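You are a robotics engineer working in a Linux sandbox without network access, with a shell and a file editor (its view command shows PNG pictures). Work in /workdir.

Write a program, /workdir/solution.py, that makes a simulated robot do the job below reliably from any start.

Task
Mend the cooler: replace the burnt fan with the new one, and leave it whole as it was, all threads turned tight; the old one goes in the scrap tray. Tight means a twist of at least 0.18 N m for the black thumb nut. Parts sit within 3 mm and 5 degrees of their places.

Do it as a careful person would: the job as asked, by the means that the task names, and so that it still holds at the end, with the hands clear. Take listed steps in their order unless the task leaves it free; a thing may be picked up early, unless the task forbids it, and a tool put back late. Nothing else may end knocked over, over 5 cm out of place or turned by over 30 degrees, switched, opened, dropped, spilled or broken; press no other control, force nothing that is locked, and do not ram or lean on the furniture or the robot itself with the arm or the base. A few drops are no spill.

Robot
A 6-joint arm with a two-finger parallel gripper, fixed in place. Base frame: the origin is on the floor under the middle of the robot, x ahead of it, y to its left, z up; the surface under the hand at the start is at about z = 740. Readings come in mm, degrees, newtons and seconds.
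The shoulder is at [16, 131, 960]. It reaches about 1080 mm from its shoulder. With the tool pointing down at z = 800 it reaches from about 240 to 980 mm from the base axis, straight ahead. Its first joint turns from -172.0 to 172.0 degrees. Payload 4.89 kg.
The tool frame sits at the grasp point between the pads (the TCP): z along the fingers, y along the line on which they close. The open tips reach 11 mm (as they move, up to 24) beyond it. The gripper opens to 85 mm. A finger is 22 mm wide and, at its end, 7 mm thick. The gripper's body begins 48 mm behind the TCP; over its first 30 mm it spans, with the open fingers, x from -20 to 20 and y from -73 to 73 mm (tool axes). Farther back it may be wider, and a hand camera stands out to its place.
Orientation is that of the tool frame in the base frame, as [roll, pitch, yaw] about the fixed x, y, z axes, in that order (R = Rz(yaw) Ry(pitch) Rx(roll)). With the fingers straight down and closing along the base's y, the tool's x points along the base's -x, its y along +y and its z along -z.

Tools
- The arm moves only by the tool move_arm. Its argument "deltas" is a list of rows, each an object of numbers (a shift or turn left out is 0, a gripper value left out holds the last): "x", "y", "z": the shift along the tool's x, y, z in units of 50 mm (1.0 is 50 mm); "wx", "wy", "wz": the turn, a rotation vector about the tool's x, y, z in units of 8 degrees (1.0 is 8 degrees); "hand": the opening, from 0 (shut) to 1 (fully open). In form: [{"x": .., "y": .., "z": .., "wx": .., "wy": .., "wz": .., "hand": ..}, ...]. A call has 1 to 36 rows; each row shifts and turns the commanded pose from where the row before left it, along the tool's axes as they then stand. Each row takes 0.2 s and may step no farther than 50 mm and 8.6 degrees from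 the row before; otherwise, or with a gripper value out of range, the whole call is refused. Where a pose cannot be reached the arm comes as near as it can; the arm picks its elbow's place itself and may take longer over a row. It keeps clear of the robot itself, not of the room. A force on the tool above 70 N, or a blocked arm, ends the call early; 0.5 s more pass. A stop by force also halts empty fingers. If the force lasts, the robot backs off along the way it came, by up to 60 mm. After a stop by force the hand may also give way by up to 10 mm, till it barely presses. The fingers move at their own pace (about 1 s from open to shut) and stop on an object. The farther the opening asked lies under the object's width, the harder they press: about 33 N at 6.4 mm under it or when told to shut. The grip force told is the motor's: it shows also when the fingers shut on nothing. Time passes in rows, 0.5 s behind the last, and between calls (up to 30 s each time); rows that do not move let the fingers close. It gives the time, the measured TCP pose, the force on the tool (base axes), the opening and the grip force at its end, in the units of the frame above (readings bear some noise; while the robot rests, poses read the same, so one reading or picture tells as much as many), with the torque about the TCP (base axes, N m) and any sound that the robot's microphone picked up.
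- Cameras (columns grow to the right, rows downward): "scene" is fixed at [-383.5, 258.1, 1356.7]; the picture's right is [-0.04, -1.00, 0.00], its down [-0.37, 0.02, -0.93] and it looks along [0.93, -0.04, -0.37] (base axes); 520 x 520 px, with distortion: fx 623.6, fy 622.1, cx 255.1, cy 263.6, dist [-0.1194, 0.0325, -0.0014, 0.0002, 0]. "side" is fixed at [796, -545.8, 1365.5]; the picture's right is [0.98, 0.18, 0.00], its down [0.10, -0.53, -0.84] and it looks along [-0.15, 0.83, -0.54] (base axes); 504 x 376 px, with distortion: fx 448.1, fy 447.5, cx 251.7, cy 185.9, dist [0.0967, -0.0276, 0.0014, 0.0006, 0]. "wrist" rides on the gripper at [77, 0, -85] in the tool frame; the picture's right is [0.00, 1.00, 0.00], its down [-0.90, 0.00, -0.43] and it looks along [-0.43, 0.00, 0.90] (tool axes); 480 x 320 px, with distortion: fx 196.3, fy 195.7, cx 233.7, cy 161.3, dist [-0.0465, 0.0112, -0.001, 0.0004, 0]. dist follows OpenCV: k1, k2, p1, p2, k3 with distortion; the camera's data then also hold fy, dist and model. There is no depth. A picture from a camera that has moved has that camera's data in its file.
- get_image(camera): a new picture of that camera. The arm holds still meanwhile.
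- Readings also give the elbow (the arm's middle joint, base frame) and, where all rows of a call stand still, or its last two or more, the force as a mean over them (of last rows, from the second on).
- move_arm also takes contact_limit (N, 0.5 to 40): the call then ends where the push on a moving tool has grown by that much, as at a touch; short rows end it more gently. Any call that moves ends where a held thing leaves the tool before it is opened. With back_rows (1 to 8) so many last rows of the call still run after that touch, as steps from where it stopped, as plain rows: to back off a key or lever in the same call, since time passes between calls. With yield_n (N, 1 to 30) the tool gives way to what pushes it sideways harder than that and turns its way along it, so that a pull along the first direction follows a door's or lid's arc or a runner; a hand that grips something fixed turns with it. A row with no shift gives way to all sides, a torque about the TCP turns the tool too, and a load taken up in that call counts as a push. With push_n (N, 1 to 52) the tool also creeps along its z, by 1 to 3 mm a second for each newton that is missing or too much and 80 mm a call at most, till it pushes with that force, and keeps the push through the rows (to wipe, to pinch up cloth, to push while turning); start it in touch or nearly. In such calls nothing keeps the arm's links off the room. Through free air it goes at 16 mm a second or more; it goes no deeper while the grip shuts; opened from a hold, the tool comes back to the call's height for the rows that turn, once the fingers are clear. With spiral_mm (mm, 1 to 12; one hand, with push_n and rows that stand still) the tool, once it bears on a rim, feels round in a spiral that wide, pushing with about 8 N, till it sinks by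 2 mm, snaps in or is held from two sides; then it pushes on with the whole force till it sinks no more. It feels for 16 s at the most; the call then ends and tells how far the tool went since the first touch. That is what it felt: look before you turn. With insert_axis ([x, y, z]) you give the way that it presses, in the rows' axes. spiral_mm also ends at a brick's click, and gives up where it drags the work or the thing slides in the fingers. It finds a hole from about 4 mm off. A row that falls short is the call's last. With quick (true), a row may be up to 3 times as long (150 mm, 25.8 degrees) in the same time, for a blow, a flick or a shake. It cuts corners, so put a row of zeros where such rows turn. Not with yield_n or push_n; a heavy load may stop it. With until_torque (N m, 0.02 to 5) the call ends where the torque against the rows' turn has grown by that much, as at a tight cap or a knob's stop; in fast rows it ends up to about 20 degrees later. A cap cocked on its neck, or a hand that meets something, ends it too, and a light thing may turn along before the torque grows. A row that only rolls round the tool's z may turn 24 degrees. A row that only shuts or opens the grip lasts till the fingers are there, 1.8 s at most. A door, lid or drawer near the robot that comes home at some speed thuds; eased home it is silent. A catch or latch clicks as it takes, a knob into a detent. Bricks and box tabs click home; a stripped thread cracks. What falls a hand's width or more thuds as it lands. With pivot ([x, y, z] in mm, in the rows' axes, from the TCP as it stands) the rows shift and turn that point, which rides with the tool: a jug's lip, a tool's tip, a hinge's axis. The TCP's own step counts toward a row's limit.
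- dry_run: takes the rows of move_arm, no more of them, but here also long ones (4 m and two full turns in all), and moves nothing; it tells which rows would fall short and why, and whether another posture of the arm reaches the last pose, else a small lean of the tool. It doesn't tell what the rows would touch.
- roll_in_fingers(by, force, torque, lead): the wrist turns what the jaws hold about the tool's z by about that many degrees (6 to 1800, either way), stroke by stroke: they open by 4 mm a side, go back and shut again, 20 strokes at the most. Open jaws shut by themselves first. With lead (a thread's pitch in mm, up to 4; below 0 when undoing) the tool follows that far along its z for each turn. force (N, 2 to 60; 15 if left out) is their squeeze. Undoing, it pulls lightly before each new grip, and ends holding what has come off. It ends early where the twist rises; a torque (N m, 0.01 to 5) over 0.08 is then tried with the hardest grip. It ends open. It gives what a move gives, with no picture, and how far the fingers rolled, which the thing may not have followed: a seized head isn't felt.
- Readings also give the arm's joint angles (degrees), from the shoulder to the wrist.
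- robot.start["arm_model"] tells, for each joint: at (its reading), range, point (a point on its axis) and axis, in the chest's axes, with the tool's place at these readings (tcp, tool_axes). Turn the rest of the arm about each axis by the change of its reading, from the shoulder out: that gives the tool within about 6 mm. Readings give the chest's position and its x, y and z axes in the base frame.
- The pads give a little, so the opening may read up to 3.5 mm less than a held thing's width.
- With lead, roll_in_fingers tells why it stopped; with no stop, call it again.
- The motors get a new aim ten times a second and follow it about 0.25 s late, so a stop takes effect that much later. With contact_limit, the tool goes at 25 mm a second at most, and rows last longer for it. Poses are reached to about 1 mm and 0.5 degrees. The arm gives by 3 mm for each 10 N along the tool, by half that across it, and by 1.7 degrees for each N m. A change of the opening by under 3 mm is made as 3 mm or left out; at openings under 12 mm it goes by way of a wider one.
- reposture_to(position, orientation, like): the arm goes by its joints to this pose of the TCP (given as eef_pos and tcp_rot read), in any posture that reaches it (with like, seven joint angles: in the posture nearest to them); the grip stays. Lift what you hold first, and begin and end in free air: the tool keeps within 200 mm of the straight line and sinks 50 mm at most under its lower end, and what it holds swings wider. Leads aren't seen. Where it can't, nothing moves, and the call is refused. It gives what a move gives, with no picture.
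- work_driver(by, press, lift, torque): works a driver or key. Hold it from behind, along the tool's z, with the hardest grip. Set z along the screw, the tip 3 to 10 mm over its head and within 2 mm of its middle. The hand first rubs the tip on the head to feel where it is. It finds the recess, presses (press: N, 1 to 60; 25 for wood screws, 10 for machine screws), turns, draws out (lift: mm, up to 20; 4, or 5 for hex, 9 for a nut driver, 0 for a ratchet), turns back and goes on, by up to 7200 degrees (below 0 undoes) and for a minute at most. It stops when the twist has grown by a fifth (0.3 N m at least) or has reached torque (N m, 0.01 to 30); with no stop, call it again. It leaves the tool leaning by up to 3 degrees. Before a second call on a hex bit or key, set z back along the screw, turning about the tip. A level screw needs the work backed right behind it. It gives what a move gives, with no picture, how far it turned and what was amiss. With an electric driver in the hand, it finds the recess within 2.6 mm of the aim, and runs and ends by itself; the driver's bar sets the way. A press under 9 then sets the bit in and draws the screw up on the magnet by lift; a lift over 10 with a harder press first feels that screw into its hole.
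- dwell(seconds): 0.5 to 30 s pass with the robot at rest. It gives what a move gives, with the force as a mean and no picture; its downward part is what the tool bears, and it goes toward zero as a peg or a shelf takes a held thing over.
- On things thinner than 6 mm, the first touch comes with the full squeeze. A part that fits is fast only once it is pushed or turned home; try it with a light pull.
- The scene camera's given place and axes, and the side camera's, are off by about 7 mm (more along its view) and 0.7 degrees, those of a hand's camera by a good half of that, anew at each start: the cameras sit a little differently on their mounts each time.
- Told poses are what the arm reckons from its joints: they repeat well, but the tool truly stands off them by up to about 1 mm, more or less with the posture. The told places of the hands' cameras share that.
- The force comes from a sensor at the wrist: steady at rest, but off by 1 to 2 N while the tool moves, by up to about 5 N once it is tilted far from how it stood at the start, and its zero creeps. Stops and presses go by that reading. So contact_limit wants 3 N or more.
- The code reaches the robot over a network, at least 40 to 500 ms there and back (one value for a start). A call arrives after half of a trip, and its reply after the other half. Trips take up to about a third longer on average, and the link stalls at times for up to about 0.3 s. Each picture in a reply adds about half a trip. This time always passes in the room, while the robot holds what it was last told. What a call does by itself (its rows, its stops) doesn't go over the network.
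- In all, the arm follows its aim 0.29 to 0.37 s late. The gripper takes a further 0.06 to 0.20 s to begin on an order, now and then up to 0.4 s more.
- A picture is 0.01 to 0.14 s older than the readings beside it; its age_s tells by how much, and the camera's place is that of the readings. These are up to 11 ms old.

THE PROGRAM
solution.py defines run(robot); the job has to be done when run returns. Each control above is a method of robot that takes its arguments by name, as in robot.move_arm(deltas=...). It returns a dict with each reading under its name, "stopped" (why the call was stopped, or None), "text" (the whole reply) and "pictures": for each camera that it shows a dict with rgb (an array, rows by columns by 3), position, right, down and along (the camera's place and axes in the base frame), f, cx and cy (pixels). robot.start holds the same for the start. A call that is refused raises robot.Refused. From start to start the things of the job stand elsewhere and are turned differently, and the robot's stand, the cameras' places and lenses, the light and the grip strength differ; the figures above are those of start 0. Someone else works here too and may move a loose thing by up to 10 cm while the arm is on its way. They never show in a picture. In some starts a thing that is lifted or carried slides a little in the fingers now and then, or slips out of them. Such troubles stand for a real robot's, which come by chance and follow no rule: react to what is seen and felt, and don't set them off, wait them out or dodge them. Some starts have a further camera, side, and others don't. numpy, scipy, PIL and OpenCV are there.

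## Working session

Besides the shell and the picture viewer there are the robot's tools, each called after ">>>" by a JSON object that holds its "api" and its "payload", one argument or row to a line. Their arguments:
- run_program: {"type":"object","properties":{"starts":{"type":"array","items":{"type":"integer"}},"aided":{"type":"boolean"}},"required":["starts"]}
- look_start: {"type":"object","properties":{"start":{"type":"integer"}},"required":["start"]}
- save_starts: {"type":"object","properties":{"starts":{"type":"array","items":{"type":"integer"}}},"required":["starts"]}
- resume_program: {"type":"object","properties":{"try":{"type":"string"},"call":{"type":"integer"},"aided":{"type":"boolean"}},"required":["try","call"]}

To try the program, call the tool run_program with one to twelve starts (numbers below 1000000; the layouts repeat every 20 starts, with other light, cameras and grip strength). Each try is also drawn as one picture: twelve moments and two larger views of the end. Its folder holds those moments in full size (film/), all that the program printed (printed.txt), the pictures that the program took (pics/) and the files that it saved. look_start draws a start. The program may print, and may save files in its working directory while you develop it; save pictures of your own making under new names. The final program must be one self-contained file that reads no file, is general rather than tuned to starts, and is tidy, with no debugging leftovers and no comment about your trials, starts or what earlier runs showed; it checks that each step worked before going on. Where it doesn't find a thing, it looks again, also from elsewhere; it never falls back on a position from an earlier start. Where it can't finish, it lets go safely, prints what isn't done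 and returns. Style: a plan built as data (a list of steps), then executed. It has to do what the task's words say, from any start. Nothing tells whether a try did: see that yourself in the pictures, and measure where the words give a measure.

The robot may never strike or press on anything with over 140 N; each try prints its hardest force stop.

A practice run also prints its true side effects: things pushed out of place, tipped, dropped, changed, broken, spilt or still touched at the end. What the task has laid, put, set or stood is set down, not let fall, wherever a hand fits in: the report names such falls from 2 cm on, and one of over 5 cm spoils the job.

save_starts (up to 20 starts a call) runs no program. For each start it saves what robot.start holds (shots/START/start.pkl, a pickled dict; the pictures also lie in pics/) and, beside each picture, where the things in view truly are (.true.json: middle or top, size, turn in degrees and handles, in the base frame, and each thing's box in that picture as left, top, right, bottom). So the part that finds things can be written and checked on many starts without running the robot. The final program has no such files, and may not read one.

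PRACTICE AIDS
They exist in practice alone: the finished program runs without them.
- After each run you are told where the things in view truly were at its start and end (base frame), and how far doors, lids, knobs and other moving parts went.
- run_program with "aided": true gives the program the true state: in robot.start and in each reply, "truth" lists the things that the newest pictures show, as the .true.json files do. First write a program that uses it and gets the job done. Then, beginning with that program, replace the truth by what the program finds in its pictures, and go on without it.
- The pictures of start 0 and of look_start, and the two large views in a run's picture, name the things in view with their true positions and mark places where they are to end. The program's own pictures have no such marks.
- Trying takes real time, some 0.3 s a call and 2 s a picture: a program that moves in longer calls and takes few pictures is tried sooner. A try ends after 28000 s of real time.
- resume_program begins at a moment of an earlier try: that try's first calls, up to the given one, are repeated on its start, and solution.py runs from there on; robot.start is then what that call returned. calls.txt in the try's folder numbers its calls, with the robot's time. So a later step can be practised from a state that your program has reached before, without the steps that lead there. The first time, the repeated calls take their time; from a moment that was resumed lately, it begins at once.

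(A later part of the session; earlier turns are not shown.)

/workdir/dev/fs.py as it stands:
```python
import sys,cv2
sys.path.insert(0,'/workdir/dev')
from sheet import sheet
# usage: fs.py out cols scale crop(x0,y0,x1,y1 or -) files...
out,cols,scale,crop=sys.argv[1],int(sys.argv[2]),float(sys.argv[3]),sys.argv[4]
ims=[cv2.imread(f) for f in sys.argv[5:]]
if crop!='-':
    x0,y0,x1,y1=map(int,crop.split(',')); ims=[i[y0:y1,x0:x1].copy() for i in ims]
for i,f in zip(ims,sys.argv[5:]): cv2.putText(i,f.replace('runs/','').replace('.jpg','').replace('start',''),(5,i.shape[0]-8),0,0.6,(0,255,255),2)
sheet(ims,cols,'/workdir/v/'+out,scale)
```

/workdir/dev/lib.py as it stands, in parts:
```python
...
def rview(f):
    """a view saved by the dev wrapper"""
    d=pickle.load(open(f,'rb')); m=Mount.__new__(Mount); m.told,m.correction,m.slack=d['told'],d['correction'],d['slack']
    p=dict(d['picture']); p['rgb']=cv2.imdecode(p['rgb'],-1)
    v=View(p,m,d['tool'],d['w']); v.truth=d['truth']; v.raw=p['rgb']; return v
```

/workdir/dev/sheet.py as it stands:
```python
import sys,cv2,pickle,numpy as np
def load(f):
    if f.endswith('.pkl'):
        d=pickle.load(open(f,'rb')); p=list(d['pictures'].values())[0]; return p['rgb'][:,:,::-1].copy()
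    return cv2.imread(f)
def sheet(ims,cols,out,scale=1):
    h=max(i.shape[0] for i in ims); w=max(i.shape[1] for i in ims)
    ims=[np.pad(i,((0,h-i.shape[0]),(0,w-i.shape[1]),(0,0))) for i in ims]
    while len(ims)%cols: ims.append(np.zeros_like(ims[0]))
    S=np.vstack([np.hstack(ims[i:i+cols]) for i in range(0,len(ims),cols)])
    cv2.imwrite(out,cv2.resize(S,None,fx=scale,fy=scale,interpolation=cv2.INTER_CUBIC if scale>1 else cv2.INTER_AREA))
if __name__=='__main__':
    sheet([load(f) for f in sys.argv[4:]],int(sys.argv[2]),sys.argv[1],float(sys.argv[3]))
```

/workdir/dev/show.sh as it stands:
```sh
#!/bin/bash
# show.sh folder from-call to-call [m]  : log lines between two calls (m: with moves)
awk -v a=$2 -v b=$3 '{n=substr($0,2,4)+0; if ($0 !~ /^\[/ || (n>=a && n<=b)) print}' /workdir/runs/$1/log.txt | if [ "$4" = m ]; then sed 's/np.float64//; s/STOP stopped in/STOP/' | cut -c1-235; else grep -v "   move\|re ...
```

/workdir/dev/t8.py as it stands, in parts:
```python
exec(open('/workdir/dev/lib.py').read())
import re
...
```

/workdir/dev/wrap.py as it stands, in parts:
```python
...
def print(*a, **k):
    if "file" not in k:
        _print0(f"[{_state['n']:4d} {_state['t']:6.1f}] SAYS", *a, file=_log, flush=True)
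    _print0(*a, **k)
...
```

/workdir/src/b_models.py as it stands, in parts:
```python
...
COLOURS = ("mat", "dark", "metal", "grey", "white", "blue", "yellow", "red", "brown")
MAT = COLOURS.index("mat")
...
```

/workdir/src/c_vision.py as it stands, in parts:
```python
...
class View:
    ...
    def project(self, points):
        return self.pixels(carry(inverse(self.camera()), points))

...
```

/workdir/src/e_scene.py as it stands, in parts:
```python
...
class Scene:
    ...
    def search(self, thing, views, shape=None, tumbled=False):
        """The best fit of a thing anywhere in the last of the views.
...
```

View /workdir/v/a.png

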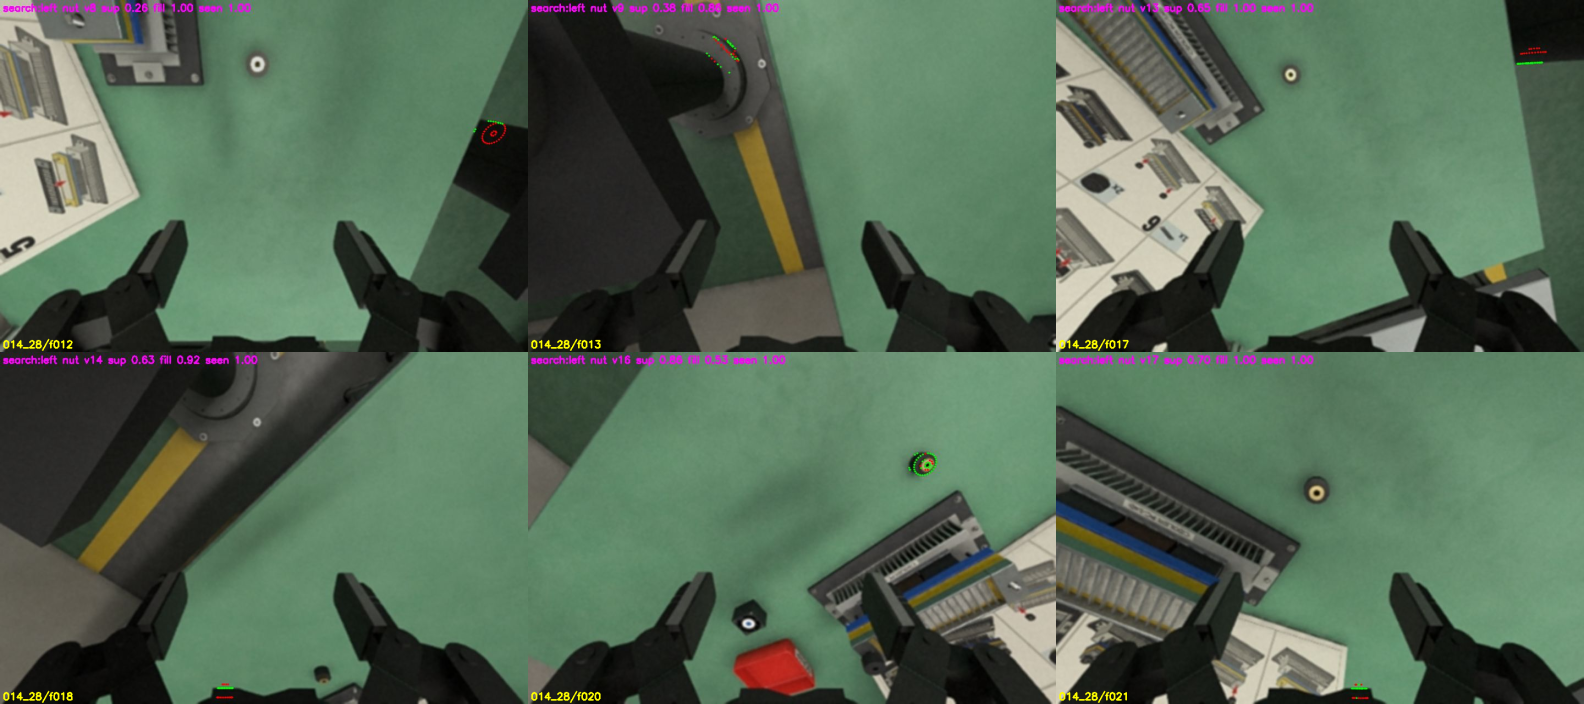

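```bash
cd /workdir; grep -n "SAYS" runs/014_start38/log.txt | cut -c1-120; dev/show.sh 014_start38 470 560 | grep -v "guess" | cut -c1-200 | head -60
```

```text
335:[ 191  360.3] SAYS lift off the fan frame: the frame slipped from the fingers
385:[ 215  410.9] SAYS lift off the fan frame: the frame slipped from the fingers
932:[ 472  797.4] SAYS screw on the right nut: the right nut is not where it was
1005:[ 507  862.4] SAYS screw on the right nut: the hand was stopped on its way
1007:[ 508  863.9] SAYS screw on the right nut: the right nut slipped from the fingers
1033:[ 521  903.9] SAYS screw on the right nut: there is no room to grip the right nut
1067:[ 537  977.7] SAYS screw on the right nut: the right nut is not where it was
1078:[ 541  982.7] SAYS screw on the right nut: there is no room to grip the right nut
1089:[ 545  993.1] SAYS screw on the right nut: there is no room to grip the right nut
1256:[ 665 1258.1] SAYS The cooler is mended.
[ 472  797.4]   FIT f064 track:confirm v62 sup 0.26 fill 0.00 seen 1.00 (652.1,183.3,748.7 h-44.9 t0.0)  | truth black thumb nut [683.0, 123.0, 748.0] yaw 69.0 tilt 0 err [-30.9  60.3   0.7]
[ 472  797.4] SAYS screw on the right nut: the right nut is not where it was
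[ 473  799.4]  > find right nut
[ 476  802.4]   FIT f065 search:right nut v63 sup 0.95 fill 0.94 seen 1.00 (683.1,123.2,748.6 h77.0 t0.0)  | truth black thumb nut [683.0, 123.0, 748.0] yaw 69.0 tilt 0 err [0.1 0.2 0.6]
[ 479  812.1]   FIT f066 search:right nut v64 sup 0.89 fill 0.95 seen 1.00 (683.0,123.3,748.8 h113.6 t0.0)  | truth black thumb nut [683.0, 123.0, 748.0] yaw 69.0 tilt 0 err [-0.   0.3  0.8]
[ 479  812.1]  > start_thread right nut
[ 479  812.1]  > take right nut
[ 479  812.1]  < choose_grasp Grasp(683.0,123.3,766.8 h-156.4 t180.0)(0.0,-0.0,18.1 h-0.0 t180.0) cpu 0.1 
[ 482  824.9]   FIT f067 track:confirm v65 sup 0.86 fill 0.94 seen 1.00 (682.8,123.4,748.7 h-51.4 t0.0)  | truth black thumb nut [683.0, 123.0, 748.0] yaw 69.0 tilt 0 err [-0.2  0.4  0.7]
[ 485  829.2]   FIT f068 track:confirm v66 sup 0.70 fill 0.99 seen 1.00 (683.5,123.4,748.7 h-51.4 t0.0)  | truth black thumb nut [683.0, 123.0, 748.0] yaw 69.0 tilt 0 err [0.5 0.4 0.7]
[ 492  836.9]   FIT f069 track:check_hold v67 sup 0.81 fill 0.93 seen 0.80 (682.9,123.8,768.3 h-156.2 t0.1)  | truth black thumb nut [682.0, 123.0, 769.0] yaw 69.0 tilt 1 err [ 0.9  0.8 -0.7]
[ 492  836.9]  < check_hold True cpu 0.1 (-0.1,0.0,18.5 h0.0 t180.0)
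[ 492  836.9]  < holds_squarely True cpu 0.0 
[ 492  836.9]  > offer (680.3,352.7,853.7 h2.8 t0.0) (0,0)
[ 495  844.3]   FIT f070 track:check_hold v68 sup 1.00 fill 0.94 seen 0.77 (679.1,352.9,879.8 h3.1 t0.1)  | truth black thumb nut [680.0, 353.0, 880.0] yaw -131.0 tilt 1 err [-0.9 -0.1 -0.2]
[ 495  844.3]  < check_hold True cpu 0.1 (-0.1,0.0,18.5 h0.0 t180.0)
[ 495  844.3]  < holds_squarely True cpu 0.0 
[ 500  850.4]  < offer (680.4,352.7,880.5 h2.8 t180.0) cpu 0.3 
[ 501  851.6]  > lower (680.4,352.7,880.5 h2.8 t180.0) force=4 beyond=6
[ 502  853.3]  < lower -2.96 cpu 0.0 
[ 505  859.8]  < thread_holds False cpu 0.0 
[ 506  860.8]  > offer (680.3,352.7,853.7 h2.8 t0.0) [1.4 0. ]
[ 507  862.4] SAYS screw on the right nut: the hand was stopped on its way
[ 508  863.9] SAYS screw on the right nut: the right nut slipped from the fingers
[ 509  865.5]  > find right nut
[ 512  868.2]   FIT f071 search:right nut v69 sup 0.51 fill 0.93 seen 1.00 (327.2,132.9,753.4 h32.2 t90.0)  | truth fan [622.0, 410.0, 800.0] yaw 135.0 tilt 0 err [-294.8 -277.1  -46.6]
[ 515  877.9]   FIT f072 search:right nut v70 sup 0.45 fill 0.93 seen 1.00 (326.6,130.0,752.7 h45.1 t90.0)  | truth fan [622.0, 410.0, 800.0] yaw 135.0 tilt 0 err [-295.4 -280.   -47.3]
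[ 518  894.2]   FIT f073 search:right nut v71 sup 0.87 fill 0.96 seen 1.00 (680.9,352.2,858.9 h12.9 t8.5)  | truth black thumb nut [680.0, 352.0, 858.0] yaw -98.0 tilt 0 err [0.9 0.2 0.9]
[ 521  903.9]   FIT f074 search:right nut v72 sup 0.64 fill 0.87 seen 1.00 (1102.3,489.0,754.5 h-111.1 t140.1)  | truth burnt fan [884.0, 179.0, 758.0] yaw -45.0 tilt 0 err [218.3 310.   -3.5]
[ 521  903.9]  > start_thread right nut
[ 521  903.9]  > take right nut
[ 521  903.9] SAYS screw on the right nut: there is no room to grip the right nut
[ 522  916.7]  > find right nut
[ 525  922.1]   FIT f075 search:right nut v73 sup 0.37 fill 0.88 seen 1.00 (894.4,492.5,748.5 h-146.4 t0.0)  | truth leaflet [750.0, 633.0, 873.0] yaw -42.0 tilt 0 err [ 144.4 -140.5 -124.5]
[ 528  937.4]   FIT f076 search:right nut v74 sup 0.41 fill 0.82 seen 0.97 (738.3,356.3,752.9 h88.5 t90.0)  | truth fan [653.0, 379.0, 800.0] yaw -45.0 tilt 0 err [ 85.3 -22.7 -47.1]
[ 531  952.0]   FIT f077 search:right nut v75 sup 0.71 fill 0.85 seen 1.00 (905.0,497.2,763.3 h-159.7 t102.8)  | truth leaflet [750.0, 633.0, 873.0] yaw -42.0 tilt 0 err [ 155.  -135.8 -109.7]
[ 534  962.3]   FIT f078 search:right nut v76 sup 1.00 fill 0.98 seen 0.66 (1072.9,67.6,758.0 h-10.9 t141.7)  | truth scrap tray [887.0, 173.0, 755.0] yaw -45.0 tilt 0 err [ 185.9 -105.4    3. ]
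[ 534  962.3]  > start_thread right nut
[ 534  962.3]  > take right nut
[ 534  962.3]  < choose_grasp Grasp(1061.8,64.0,777.3 h116.6 t148.8)(0.0,-0.0,22.6 h-180.0 t30.0) cpu 0.1 
[ 537  977.7]   FIT f079 track:confirm v77 sup 0.31 fill 0.00 seen 1.00 (1073.8,62.9,758.0 h-137.1 t135.8)  | truth scrap tray [887.0, 173.0, 755.0] yaw -45.0 tilt 0 err [ 186.8 -110.1    3. ]
[ 537  977.7] SAYS screw on the right nut: the right nut is not where it was
[ 538  979.7]  > find right nut
[ 541  982.7]   FIT f080 search:right nut v78 sup 0.64 fill 0.82 seen 1.00 (1314.6,270.8,753.2 h114.4 t90.0)  | truth scrap tray [887.0, 173.0, 755.0] yaw -45.0 tilt 0 err [427.6  97.8  -1.8]
[ 541  982.7]  > start_thread right nut
[ 541  982.7]  > take right nut
[ 541  982.7] SAYS screw on the right nut: there is no room to grip the right nut
[ 542  990.0]  > find right nut
[ 545  993.1]   FIT f081 search:right nut v79 sup 0.81 fill 0.95 seen 1.00 (1323.5,278.6,752.8 h89.3 t90.0)  | truth scrap tray [887.0, 173.0, 755.0] yaw -45.0 tilt 0 err [436.5 105.6  -2.2]
[ 545  993.1]  > start_thread right nut
[ 545  993.1]  > take right nut
[ 545  993.1] SAYS screw on the right nut: there is no room to grip the right nut
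[ 546 1003.4]  > find right nut
[ 549 1005.7]   FIT f082 search:right nut v80 sup 0.45 fill 0.69 seen 1.00 (1237.4,101.7,748.5 h122.6 t0.0)  | truth scrap tray [887.0, 173.0, 755.0] yaw -45.0 tilt 0 err [350.4 -71.3  -6.5]
[ 552 1017.5]   FIT f083 search:right nut v81 sup 1.00 fill 0.66 seen 0.33 (896.5,-56.8,763.1 h-81.5 t124.8)  | truth scrap tray [887.0, 173.0, 755.0] yaw -45.0 tilt 0 err [   9.5 -229.8    8.1]
[ 555 1027.9]   FIT f084 search:right nut v82 sup 0.43 fill 0.65 seen 1.00 (616.4,-317.7,748.6 h163.2 t0.0)  | truth scrap tray [887.0, 173.0, 755.0] yaw -45.0 tilt 0 err [-270.6 -490.7   -6.4]
[ 558 1043.1]   FIT f085 search:right nut v83 sup 0.86 fill 0.72 seen 0.67 (933.3,-126.4,758.1 h-134.0 t36.9)  | truth scrap tray [887.0, 173.0, 755.0] yaw -45.0 tilt 0 err [  46.3 -299.4    3.1]
```

```bash
cd /workdir; dev/show.sh 014_start38 499 508 m | cut -c1-260 | grep -v "look\|FIT\|guess"; dev/show.sh 014_start38 555 600 | grep -v "guess" | cut -c1-180 | head -14; grep -n "stopped in\|STOP" runs/014_start38/log.txt | grep -v "torque grew\|touch" | cut -c1-400 | tail -5
```

```text
[ 499  849.4]    move 1 {'x': 0.3, 'y': 0.3, 'z': -0.3, 'wx': 0.1, 'wz': 0.1} {} -> [680.8, 352.1, 883.6] [179.9, 0.0, 2.6] F[0.3, -0.4, -0.1] T[0.05, 0.02, -0.03] w26.0 j-163.8  
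[ 500  850.4]    move 1 {'x': -0.2, 'y': -0.3, 'z': 0.3, 'wx': 0.1, 'wz': -0.1} {} -> [679.6, 353.3, 882.6] [179.9, 0.0, 2.6] F[0.6, -0.5, -0.3] T[0.06, 0.07, -0.03] w26.0 j-163.7  
[ 500  850.4]  < offer (680.4,352.7,880.5 h2.8 t180.0) cpu 0.3 
[ 501  851.6]    move dwell {'seconds': 0.5} -> [679.6, 353.2, 882.6] [179.9, 0.0, 2.6] F[0.65, -0.77, -0.17] T[0.13, 0.08, -0.03] w26.0  
[ 501  851.6]  > lower (680.4,352.7,880.5 h2.8 t180.0) force=4 beyond=6
[ 502  853.3]    move 5 {'z': 8.5} {'contact_limit': 4} -> [679.5, 352.5, 877.5] [179.9, 0.0, 2.6] F[0.5, -0.9, 0.1] T[0.08, 0.11, -0.01] w26.0 j-163.8 STOP row 5: the force on the tool changed by as much as was asked; the commanded po
[ 502  853.3]  < lower -2.96 cpu 0.0 
[ 503  854.3]    move 1 {'z': 1.2} {} -> [679.5, 352.5, 877.5] [179.9, 0.0, 2.6] F[-2.8, -1.1, 1.8] T[0.05, 0.08, -0.02] w26.0 j-163.8  
[ 504  858.0]    move 14 {'z': 0.9, 'wz': 329.7} {} -> [679.8, 352.3, 876.6] [180.0, 0.1, 33.0] F[-1.9, -3.9, 5.1] T[0.12, 0.04, 0.02] w26.0 j165.8  
[ 504  858.0]  > thread_holds
[ 505  859.8]    move 5 {'z': -4.2} {} -> [679.9, 352.3, 876.7] [-180.0, 0.3, 32.8] F[-0.67, -3.4, -2.65] T[0.08, 0.07, -0.01] w26.0 j166.1  
[ 505  859.8]  < thread_holds False cpu 0.0 
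[ 506  860.8]    move 1 {'z': -8.0} {} -> [679.8, 352.3, 876.7] [-180.0, 0.3, 32.8] F[6.2, -1.5, -19.6] T[0.07, -0.05, 0.0] w26.0 j166.1  
[ 506  860.8]  > offer (680.3,352.7,853.7 h2.8 t0.0) [1.4 0. ]
[ 506  860.8]  > travel (681.8,352.8,898.5 h2.8 t180.0)
[ 507  862.4]    move 36 {'x': -0.5, 'y': 0.2, 'z': -21.4, 'wy': -0.1, 'wz': -275.0} {} -> [678.4, 351.2, 886.3] [-179.5, 0.2, 34.1] F[3.3, -1.0, -1.9] T[0.02, -0.02, -0.04] w26.0 j164.5 STOP row 3: the force on the tool passed its lim
[ 507  862.4] SAYS screw on the right nut: the hand was stopped on its way
[ 508  863.9]    move 4 {'x': -0.1, 'y': -0.4, 'z': -40.0} {} -> [677.8, 351.3, 920.6] [-179.3, 0.3, 34.2] F[0.5, -0.6, -0.4] T[0.1, 0.05, -0.06] w15.1 j164.3 STOP row 4: the held thing left the tool; the commanded pose is now the meas
[ 508  863.9] SAYS screw on the right nut: the right nut slipped from the fingers
[ 555 1027.9]   FIT f084 search:right nut v82 sup 0.43 fill 0.65 seen 1.00 (616.4,-317.7,748.6 h163.2 t0.0)  | truth scrap tray [887.0, 173.0, 755.0] yaw -45.0 tilt 0 err [-270.6 -
[ 558 1043.1]   FIT f085 search:right nut v83 sup 0.86 fill 0.72 seen 0.67 (933.3,-126.4,758.1 h-134.0 t36.9)  | truth scrap tray [887.0, 173.0, 755.0] yaw -45.0 tilt 0 err [  46.3
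[ 561 1054.9]   FIT f086 search:right nut v84 sup 0.86 fill 0.90 seen 0.86 (678.6,350.3,854.6 h32.8 t1.7)  | truth black thumb nut [680.0, 352.0, 858.0] yaw -98.0 tilt 0 err [-1.4 
[ 564 1071.5]  > lower (680.3,352.7,872.7 h4.8 t180.0) force=6 beyond=0
[ 566 1075.7]  < lower 0.61 cpu 0.0 
[ 599 1149.2] STEP tighten the left nut cpu 199 rss 191
598:[ 308  548.2]    move 5 {'x': -0.1, 'z': 9.5} {'contact_limit': 8} -> [622.8, 409.4, 815.9] [180.0, 0.0, 135.1] F[0.3, -0.8, 0.7] T[0.12, 0.0, 0.0] w40.0 j69.8 STOP stopped in row 5: the force on the tool changed by as much as was asked; the commanded pose now lies on the row's line, as far along as the tool got 
863:[ 423  702.8]    move 5 {'z': 8.5} {'contact_limit': 4} -> [564.0, 468.1, 877.7] [-179.9, -0.3, 15.5] F[1.5, -0.3, 0.4] T[0.08, 0.12, -0.01] w26.0 j-163.9 STOP stopped in row 5: the force on the tool changed by as much as was asked; the commanded pose now lies on the row's line, as far along as the tool got 
994:[ 502  853.3]    move 5 {'z': 8.5} {'contact_limit': 4} -> [679.5, 352.5, 877.5] [179.9, 0.0, 2.6] F[0.5, -0.9, 0.1] T[0.08, 0.11, -0.01] w26.0 j-163.8 STOP stopped in row 5: the force on the tool changed by as much as was asked; the commanded pose now lies on the row's line, as far along as the tool got 
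1004:[ 507  862.4]    move 36 {'x': -0.5, 'y': 0.2, 'z': -21.4, 'wy': -0.1, 'wz': -275.0} {} -> [678.4, 351.2, 886.3] [-179.5, 0.2, 34.1] F[3.3, -1.0, -1.9] T[0.02, -0.02, -0.04] w26.0 j164.5 STOP stopped in row 3: the force on the tool passed its limit at 70 N (the readings are from after the stop); the commanded pose is now the measured one 
1006:[ 508  863.9]    move 4 {'x': -0.1, 'y': -0.4, 'z': -40.0} {} -> [677.8, 351.3, 920.6] [-179.3, 0.3, 34.2] F[0.5, -0.6, -0.4] T[0.1, 0.05, -0.06] w15.1 j164.3 STOP stopped in row 4: the held thing left the tool; the commanded pose is now the measured one 
```

```bash
cd /workdir; grep -h -B3 "tray is not" runs/014_start2[79]/log.txt | grep FIT | cut -c1-200; python3 dev/fs.py a.png 3 0.55 - runs/014_start38/f07{1,3,4,7,8}.jpg runs/014_start38/f08{1,3}.jpg $(for s in 27 29; do echo runs/014_start$s/$(grep -h -B3 "tray is not" runs/014_start$s/log.txt | grep -o "FIT f[0-9]*" | cut -c5-).jpg; done)
```

```text
[ 213  388.4]   FIT f023 track:confirm v20 sup 0.48 fill 0.96 seen 0.58 (763.0,-507.1,754.6 h-10.8 t0.0)  | truth scrap tray [765.0, -503.0, 755.0] yaw -14.0 tilt 0 err [-2.  -4.1 -0.4]
[ 210  388.6]   FIT f023 track:confirm v20 sup 0.44 fill 0.89 seen 0.57 (698.2,-560.1,754.5 h90.5 t0.0)  | truth scrap tray [700.0, -555.0, 755.0] yaw -90.0 tilt 0 err [-1.8 -5.1 -0.5]
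```

View /workdir/v/a.png

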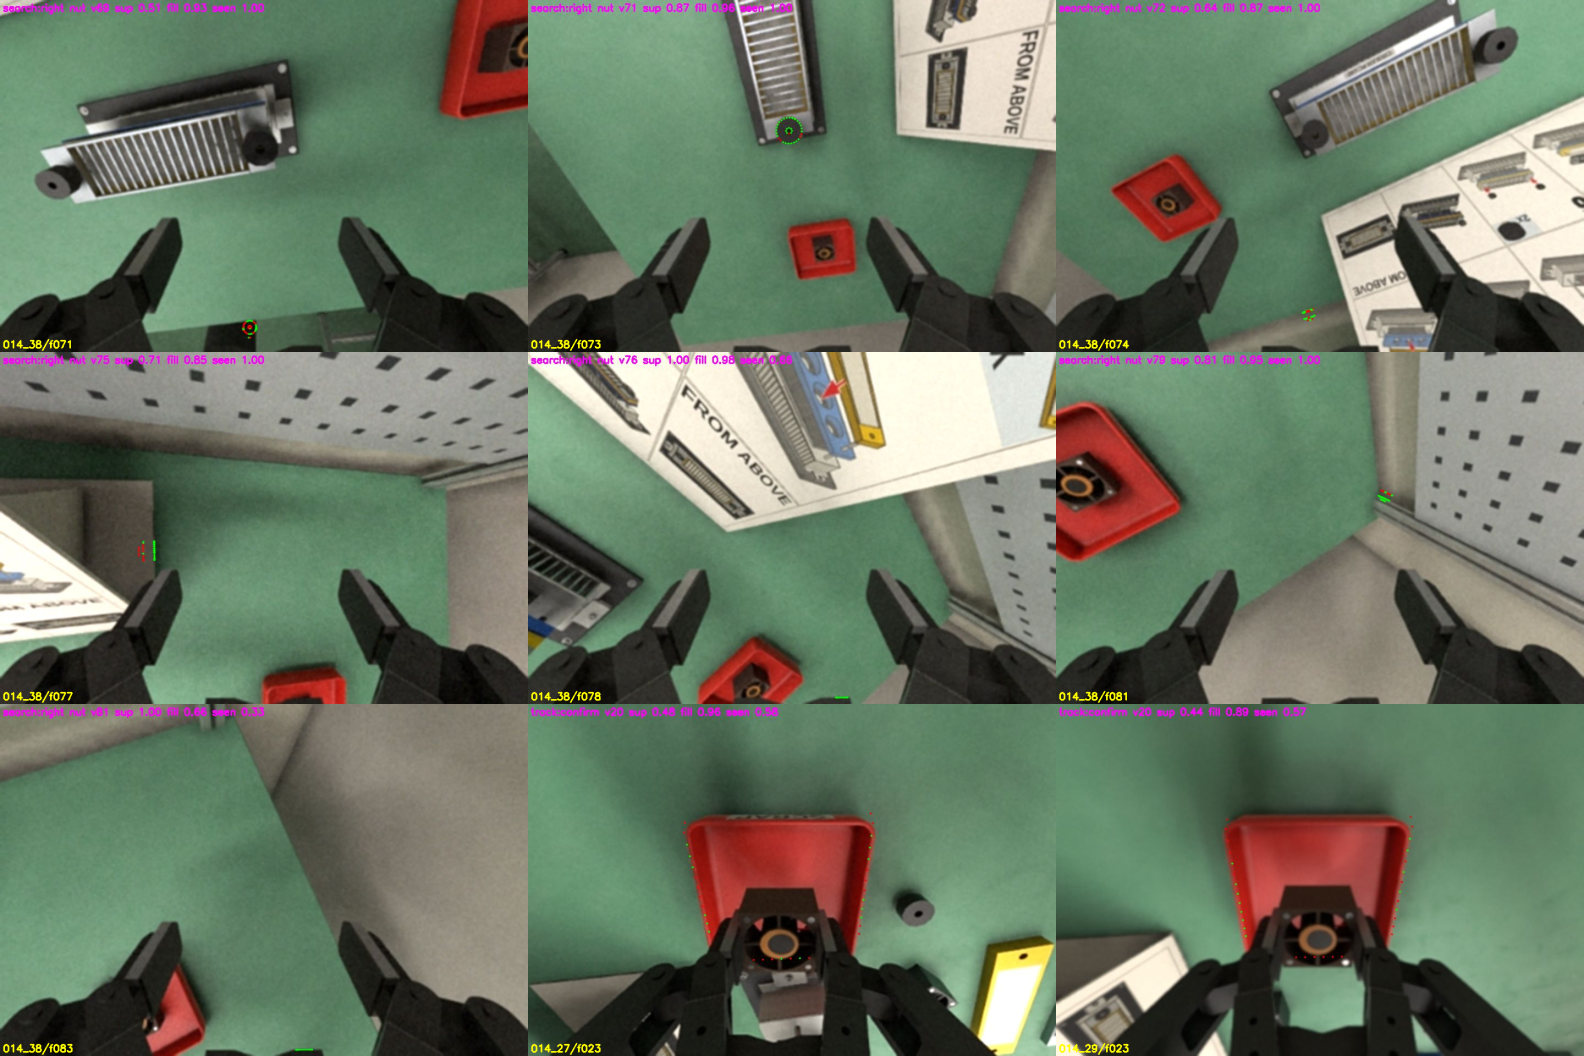

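```bash
cd /workdir; cat > dev/t9.py <<'E'
exec(open('/workdir/dev/lib.py').read())
ims=[]
for d,vs in (('014_start28',(8,10,12,13,14,16,17)),('013_start19',(9,10,11,12,13,14,15))):
  for i in vs:
    v=rview(f'/workdir/runs/{d}/v{i:03d}.pkl')
    t=[t for t in v.truth if 'nut' in t['name'] and t['centre'][2]<800 and t['tilt']>20]
    if not t: continue
    u,w=np.int32(v.project(np.array([t[0]['centre']]))[0])
    crop=cv2.getRectSubPix(np.uint8(np.clip(v.image,0,255)),(56,56),(float(u),float(w)))[:,:,::-1]
    mat=cv2.getRectSubPix(np.uint8(255*np.float32(v.colours[MAT])),(56,56),(float(u),float(w)))
    cl=np.dstack([cv2.getRectSubPix(np.uint8(255*np.float32(v.colours[COLOURS.index(c)])),(56,56),(float(u),float(w))) for c in('dark','mat','yellow')])
    ims.append(cv2.resize(np.vstack([crop,cl]),None,fx=4,fy=4,interpolation=cv2.INTER_NEAREST)); print(d,i,t[0])
sheet(ims,7,'/workdir/v/a.png',1)
E
python3 dev/t9.py | cut -c1-150
```

```text
014_start28 8 {'name': 'black thumb nut', 'centre': [562.0, -196.0, 748.0], 'size': [26.0, 26.0, 17.0], 'yaw': -11.0, 'tilt': 180, 'foot_top_z': [740.
014_start28 10 {'name': 'black thumb nut', 'centre': [562.0, -196.0, 748.0], 'size': [26.0, 26.0, 17.0], 'yaw': -11.0, 'tilt': 180, 'foot_top_z': [740
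014_start28 12 {'name': 'black thumb nut', 'centre': [562.0, -196.0, 748.0], 'size': [26.0, 26.0, 17.0], 'yaw': -11.0, 'tilt': 180, 'foot_top_z': [740
014_start28 13 {'name': 'black thumb nut', 'centre': [562.0, -196.0, 748.0], 'size': [26.0, 26.0, 17.0], 'yaw': -11.0, 'tilt': 180, 'foot_top_z': [740
014_start28 14 {'name': 'black thumb nut', 'centre': [562.0, -196.0, 748.0], 'size': [26.0, 26.0, 17.0], 'yaw': -11.0, 'tilt': 180, 'foot_top_z': [740
014_start28 16 {'name': 'black thumb nut', 'centre': [562.0, -196.0, 748.0], 'size': [26.0, 26.0, 17.0], 'yaw': -11.0, 'tilt': 180, 'foot_top_z': [740
014_start28 17 {'name': 'black thumb nut', 'centre': [562.0, -196.0, 748.0], 'size': [26.0, 26.0, 17.0], 'yaw': -11.0, 'tilt': 180, 'foot_top_z': [740
013_start19 10 {'name': 'black thumb nut', 'centre': [659.0, -367.0, 752.0], 'size': [26.0, 26.0, 17.0], 'yaw': 90.0, 'tilt': 90, 'foot_top_z': [735.0
013_start19 11 {'name': 'black thumb nut', 'centre': [659.0, -367.0, 752.0], 'size': [26.0, 26.0, 17.0], 'yaw': 90.0, 'tilt': 90, 'foot_top_z': [735.0
013_start19 12 {'name': 'black thumb nut', 'centre': [659.0, -367.0, 752.0], 'size': [26.0, 26.0, 17.0], 'yaw': 90.0, 'tilt': 90, 'foot_top_z': [735.0
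013_start19 13 {'name': 'black thumb nut', 'centre': [659.0, -367.0, 752.0], 'size': [26.0, 26.0, 17.0], 'yaw': 90.0, 'tilt': 90, 'foot_top_z': [735.0
013_start19 14 {'name': 'black thumb nut', 'centre': [659.0, -367.0, 752.0], 'size': [26.0, 26.0, 17.0], 'yaw': 90.0, 'tilt': 90, 'foot_top_z': [735.0
013_start19 15 {'name': 'black thumb nut', 'centre': [659.0, -367.0, 752.0], 'size': [26.0, 26.0, 17.0], 'yaw': 90.0, 'tilt': 90, 'foot_top_z': [735.0
```

View /workdir/v/a.png

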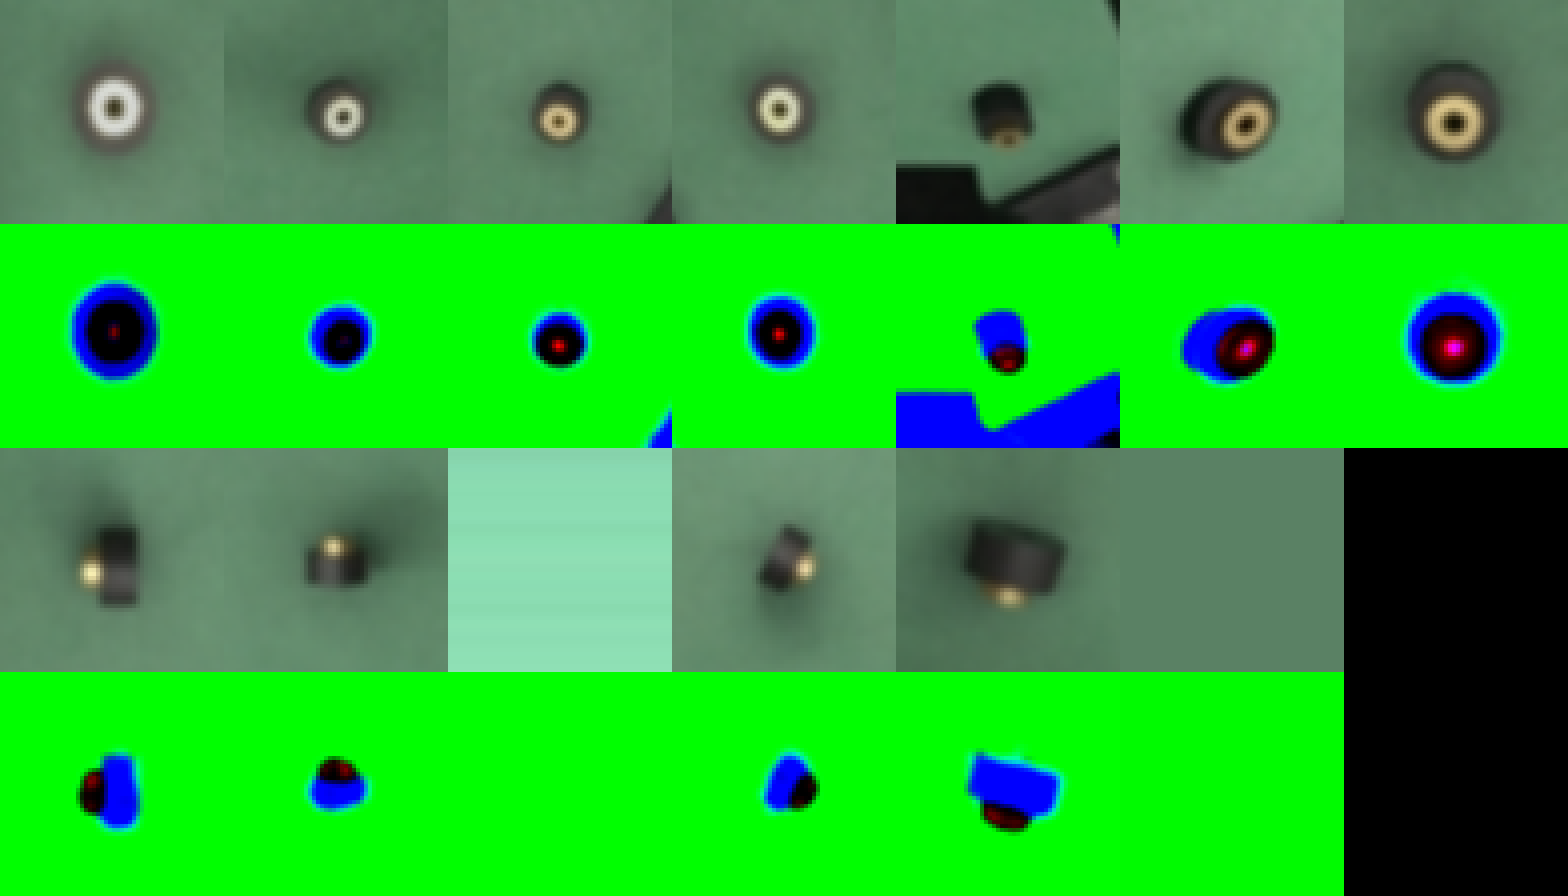

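```bash
cd /workdir; cat > dev/turns.py <<'E'
import re,sys
for d in sys.argv[1:]:
    step='';tot={};j=None;w=85;snug={}
    for l in open(d+'/log.txt'):
        m=re.search(r'STEP (.*?) cpu',l)
        if m: step=m.group(1)
        m=re.search(r' w([\d.]+) j(-?[\d.]+)',l)
        if not m: continue
        w2,j2=float(m.group(1)),float(m.group(2))
        side='left' if 'left' in step else 'right' if 'right' in step else None
        if side and 'take off' not in step and w<28 and w2<28 and "'wz'" in l and "'x'" not in l and 'hand' not in l:
            tot[side]=tot.get(side,0)+j2-j
            if 'torque grew' in l: snug.setdefault(side,round(tot[side]/360,2))
        w,j=w2,j2
    print(d,snug,{k:round(v/360,2) for k,v in tot.items()})
E
python3 dev/turns.py runs/014_start{22,24,25,27,29,32,33,35,36}
```

```text
runs/014_start22 {'left': 6.58, 'right': 5.71} {'left': 6.35, 'right': 6.1}
runs/014_start24 {'left': 6.44, 'right': 5.92} {'left': 6.25, 'right': 6.16}
runs/014_start25 {'left': 6.53, 'right': 5.86} {'left': 6.37, 'right': 6.03}
runs/014_start27 {'left': 6.52, 'right': 5.95} {'left': 6.33, 'right': 6.05}
runs/014_start29 {'left': 6.51, 'right': 5.96} {'left': 6.34, 'right': 6.05}
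runs/014_start32 {'left': 6.38, 'right': 6.04} {'left': 6.3, 'right': 6.21}
runs/014_start33 {'left': 6.28, 'right': 6.08} {'left': 6.26, 'right': 6.24}
runs/014_start35 {'left': 6.52, 'right': 5.39} {'left': 6.35, 'right': 6.03}
runs/014_start36 {'left': 6.31, 'right': 6.11} {'left': 6.17, 'right': 6.3}
```

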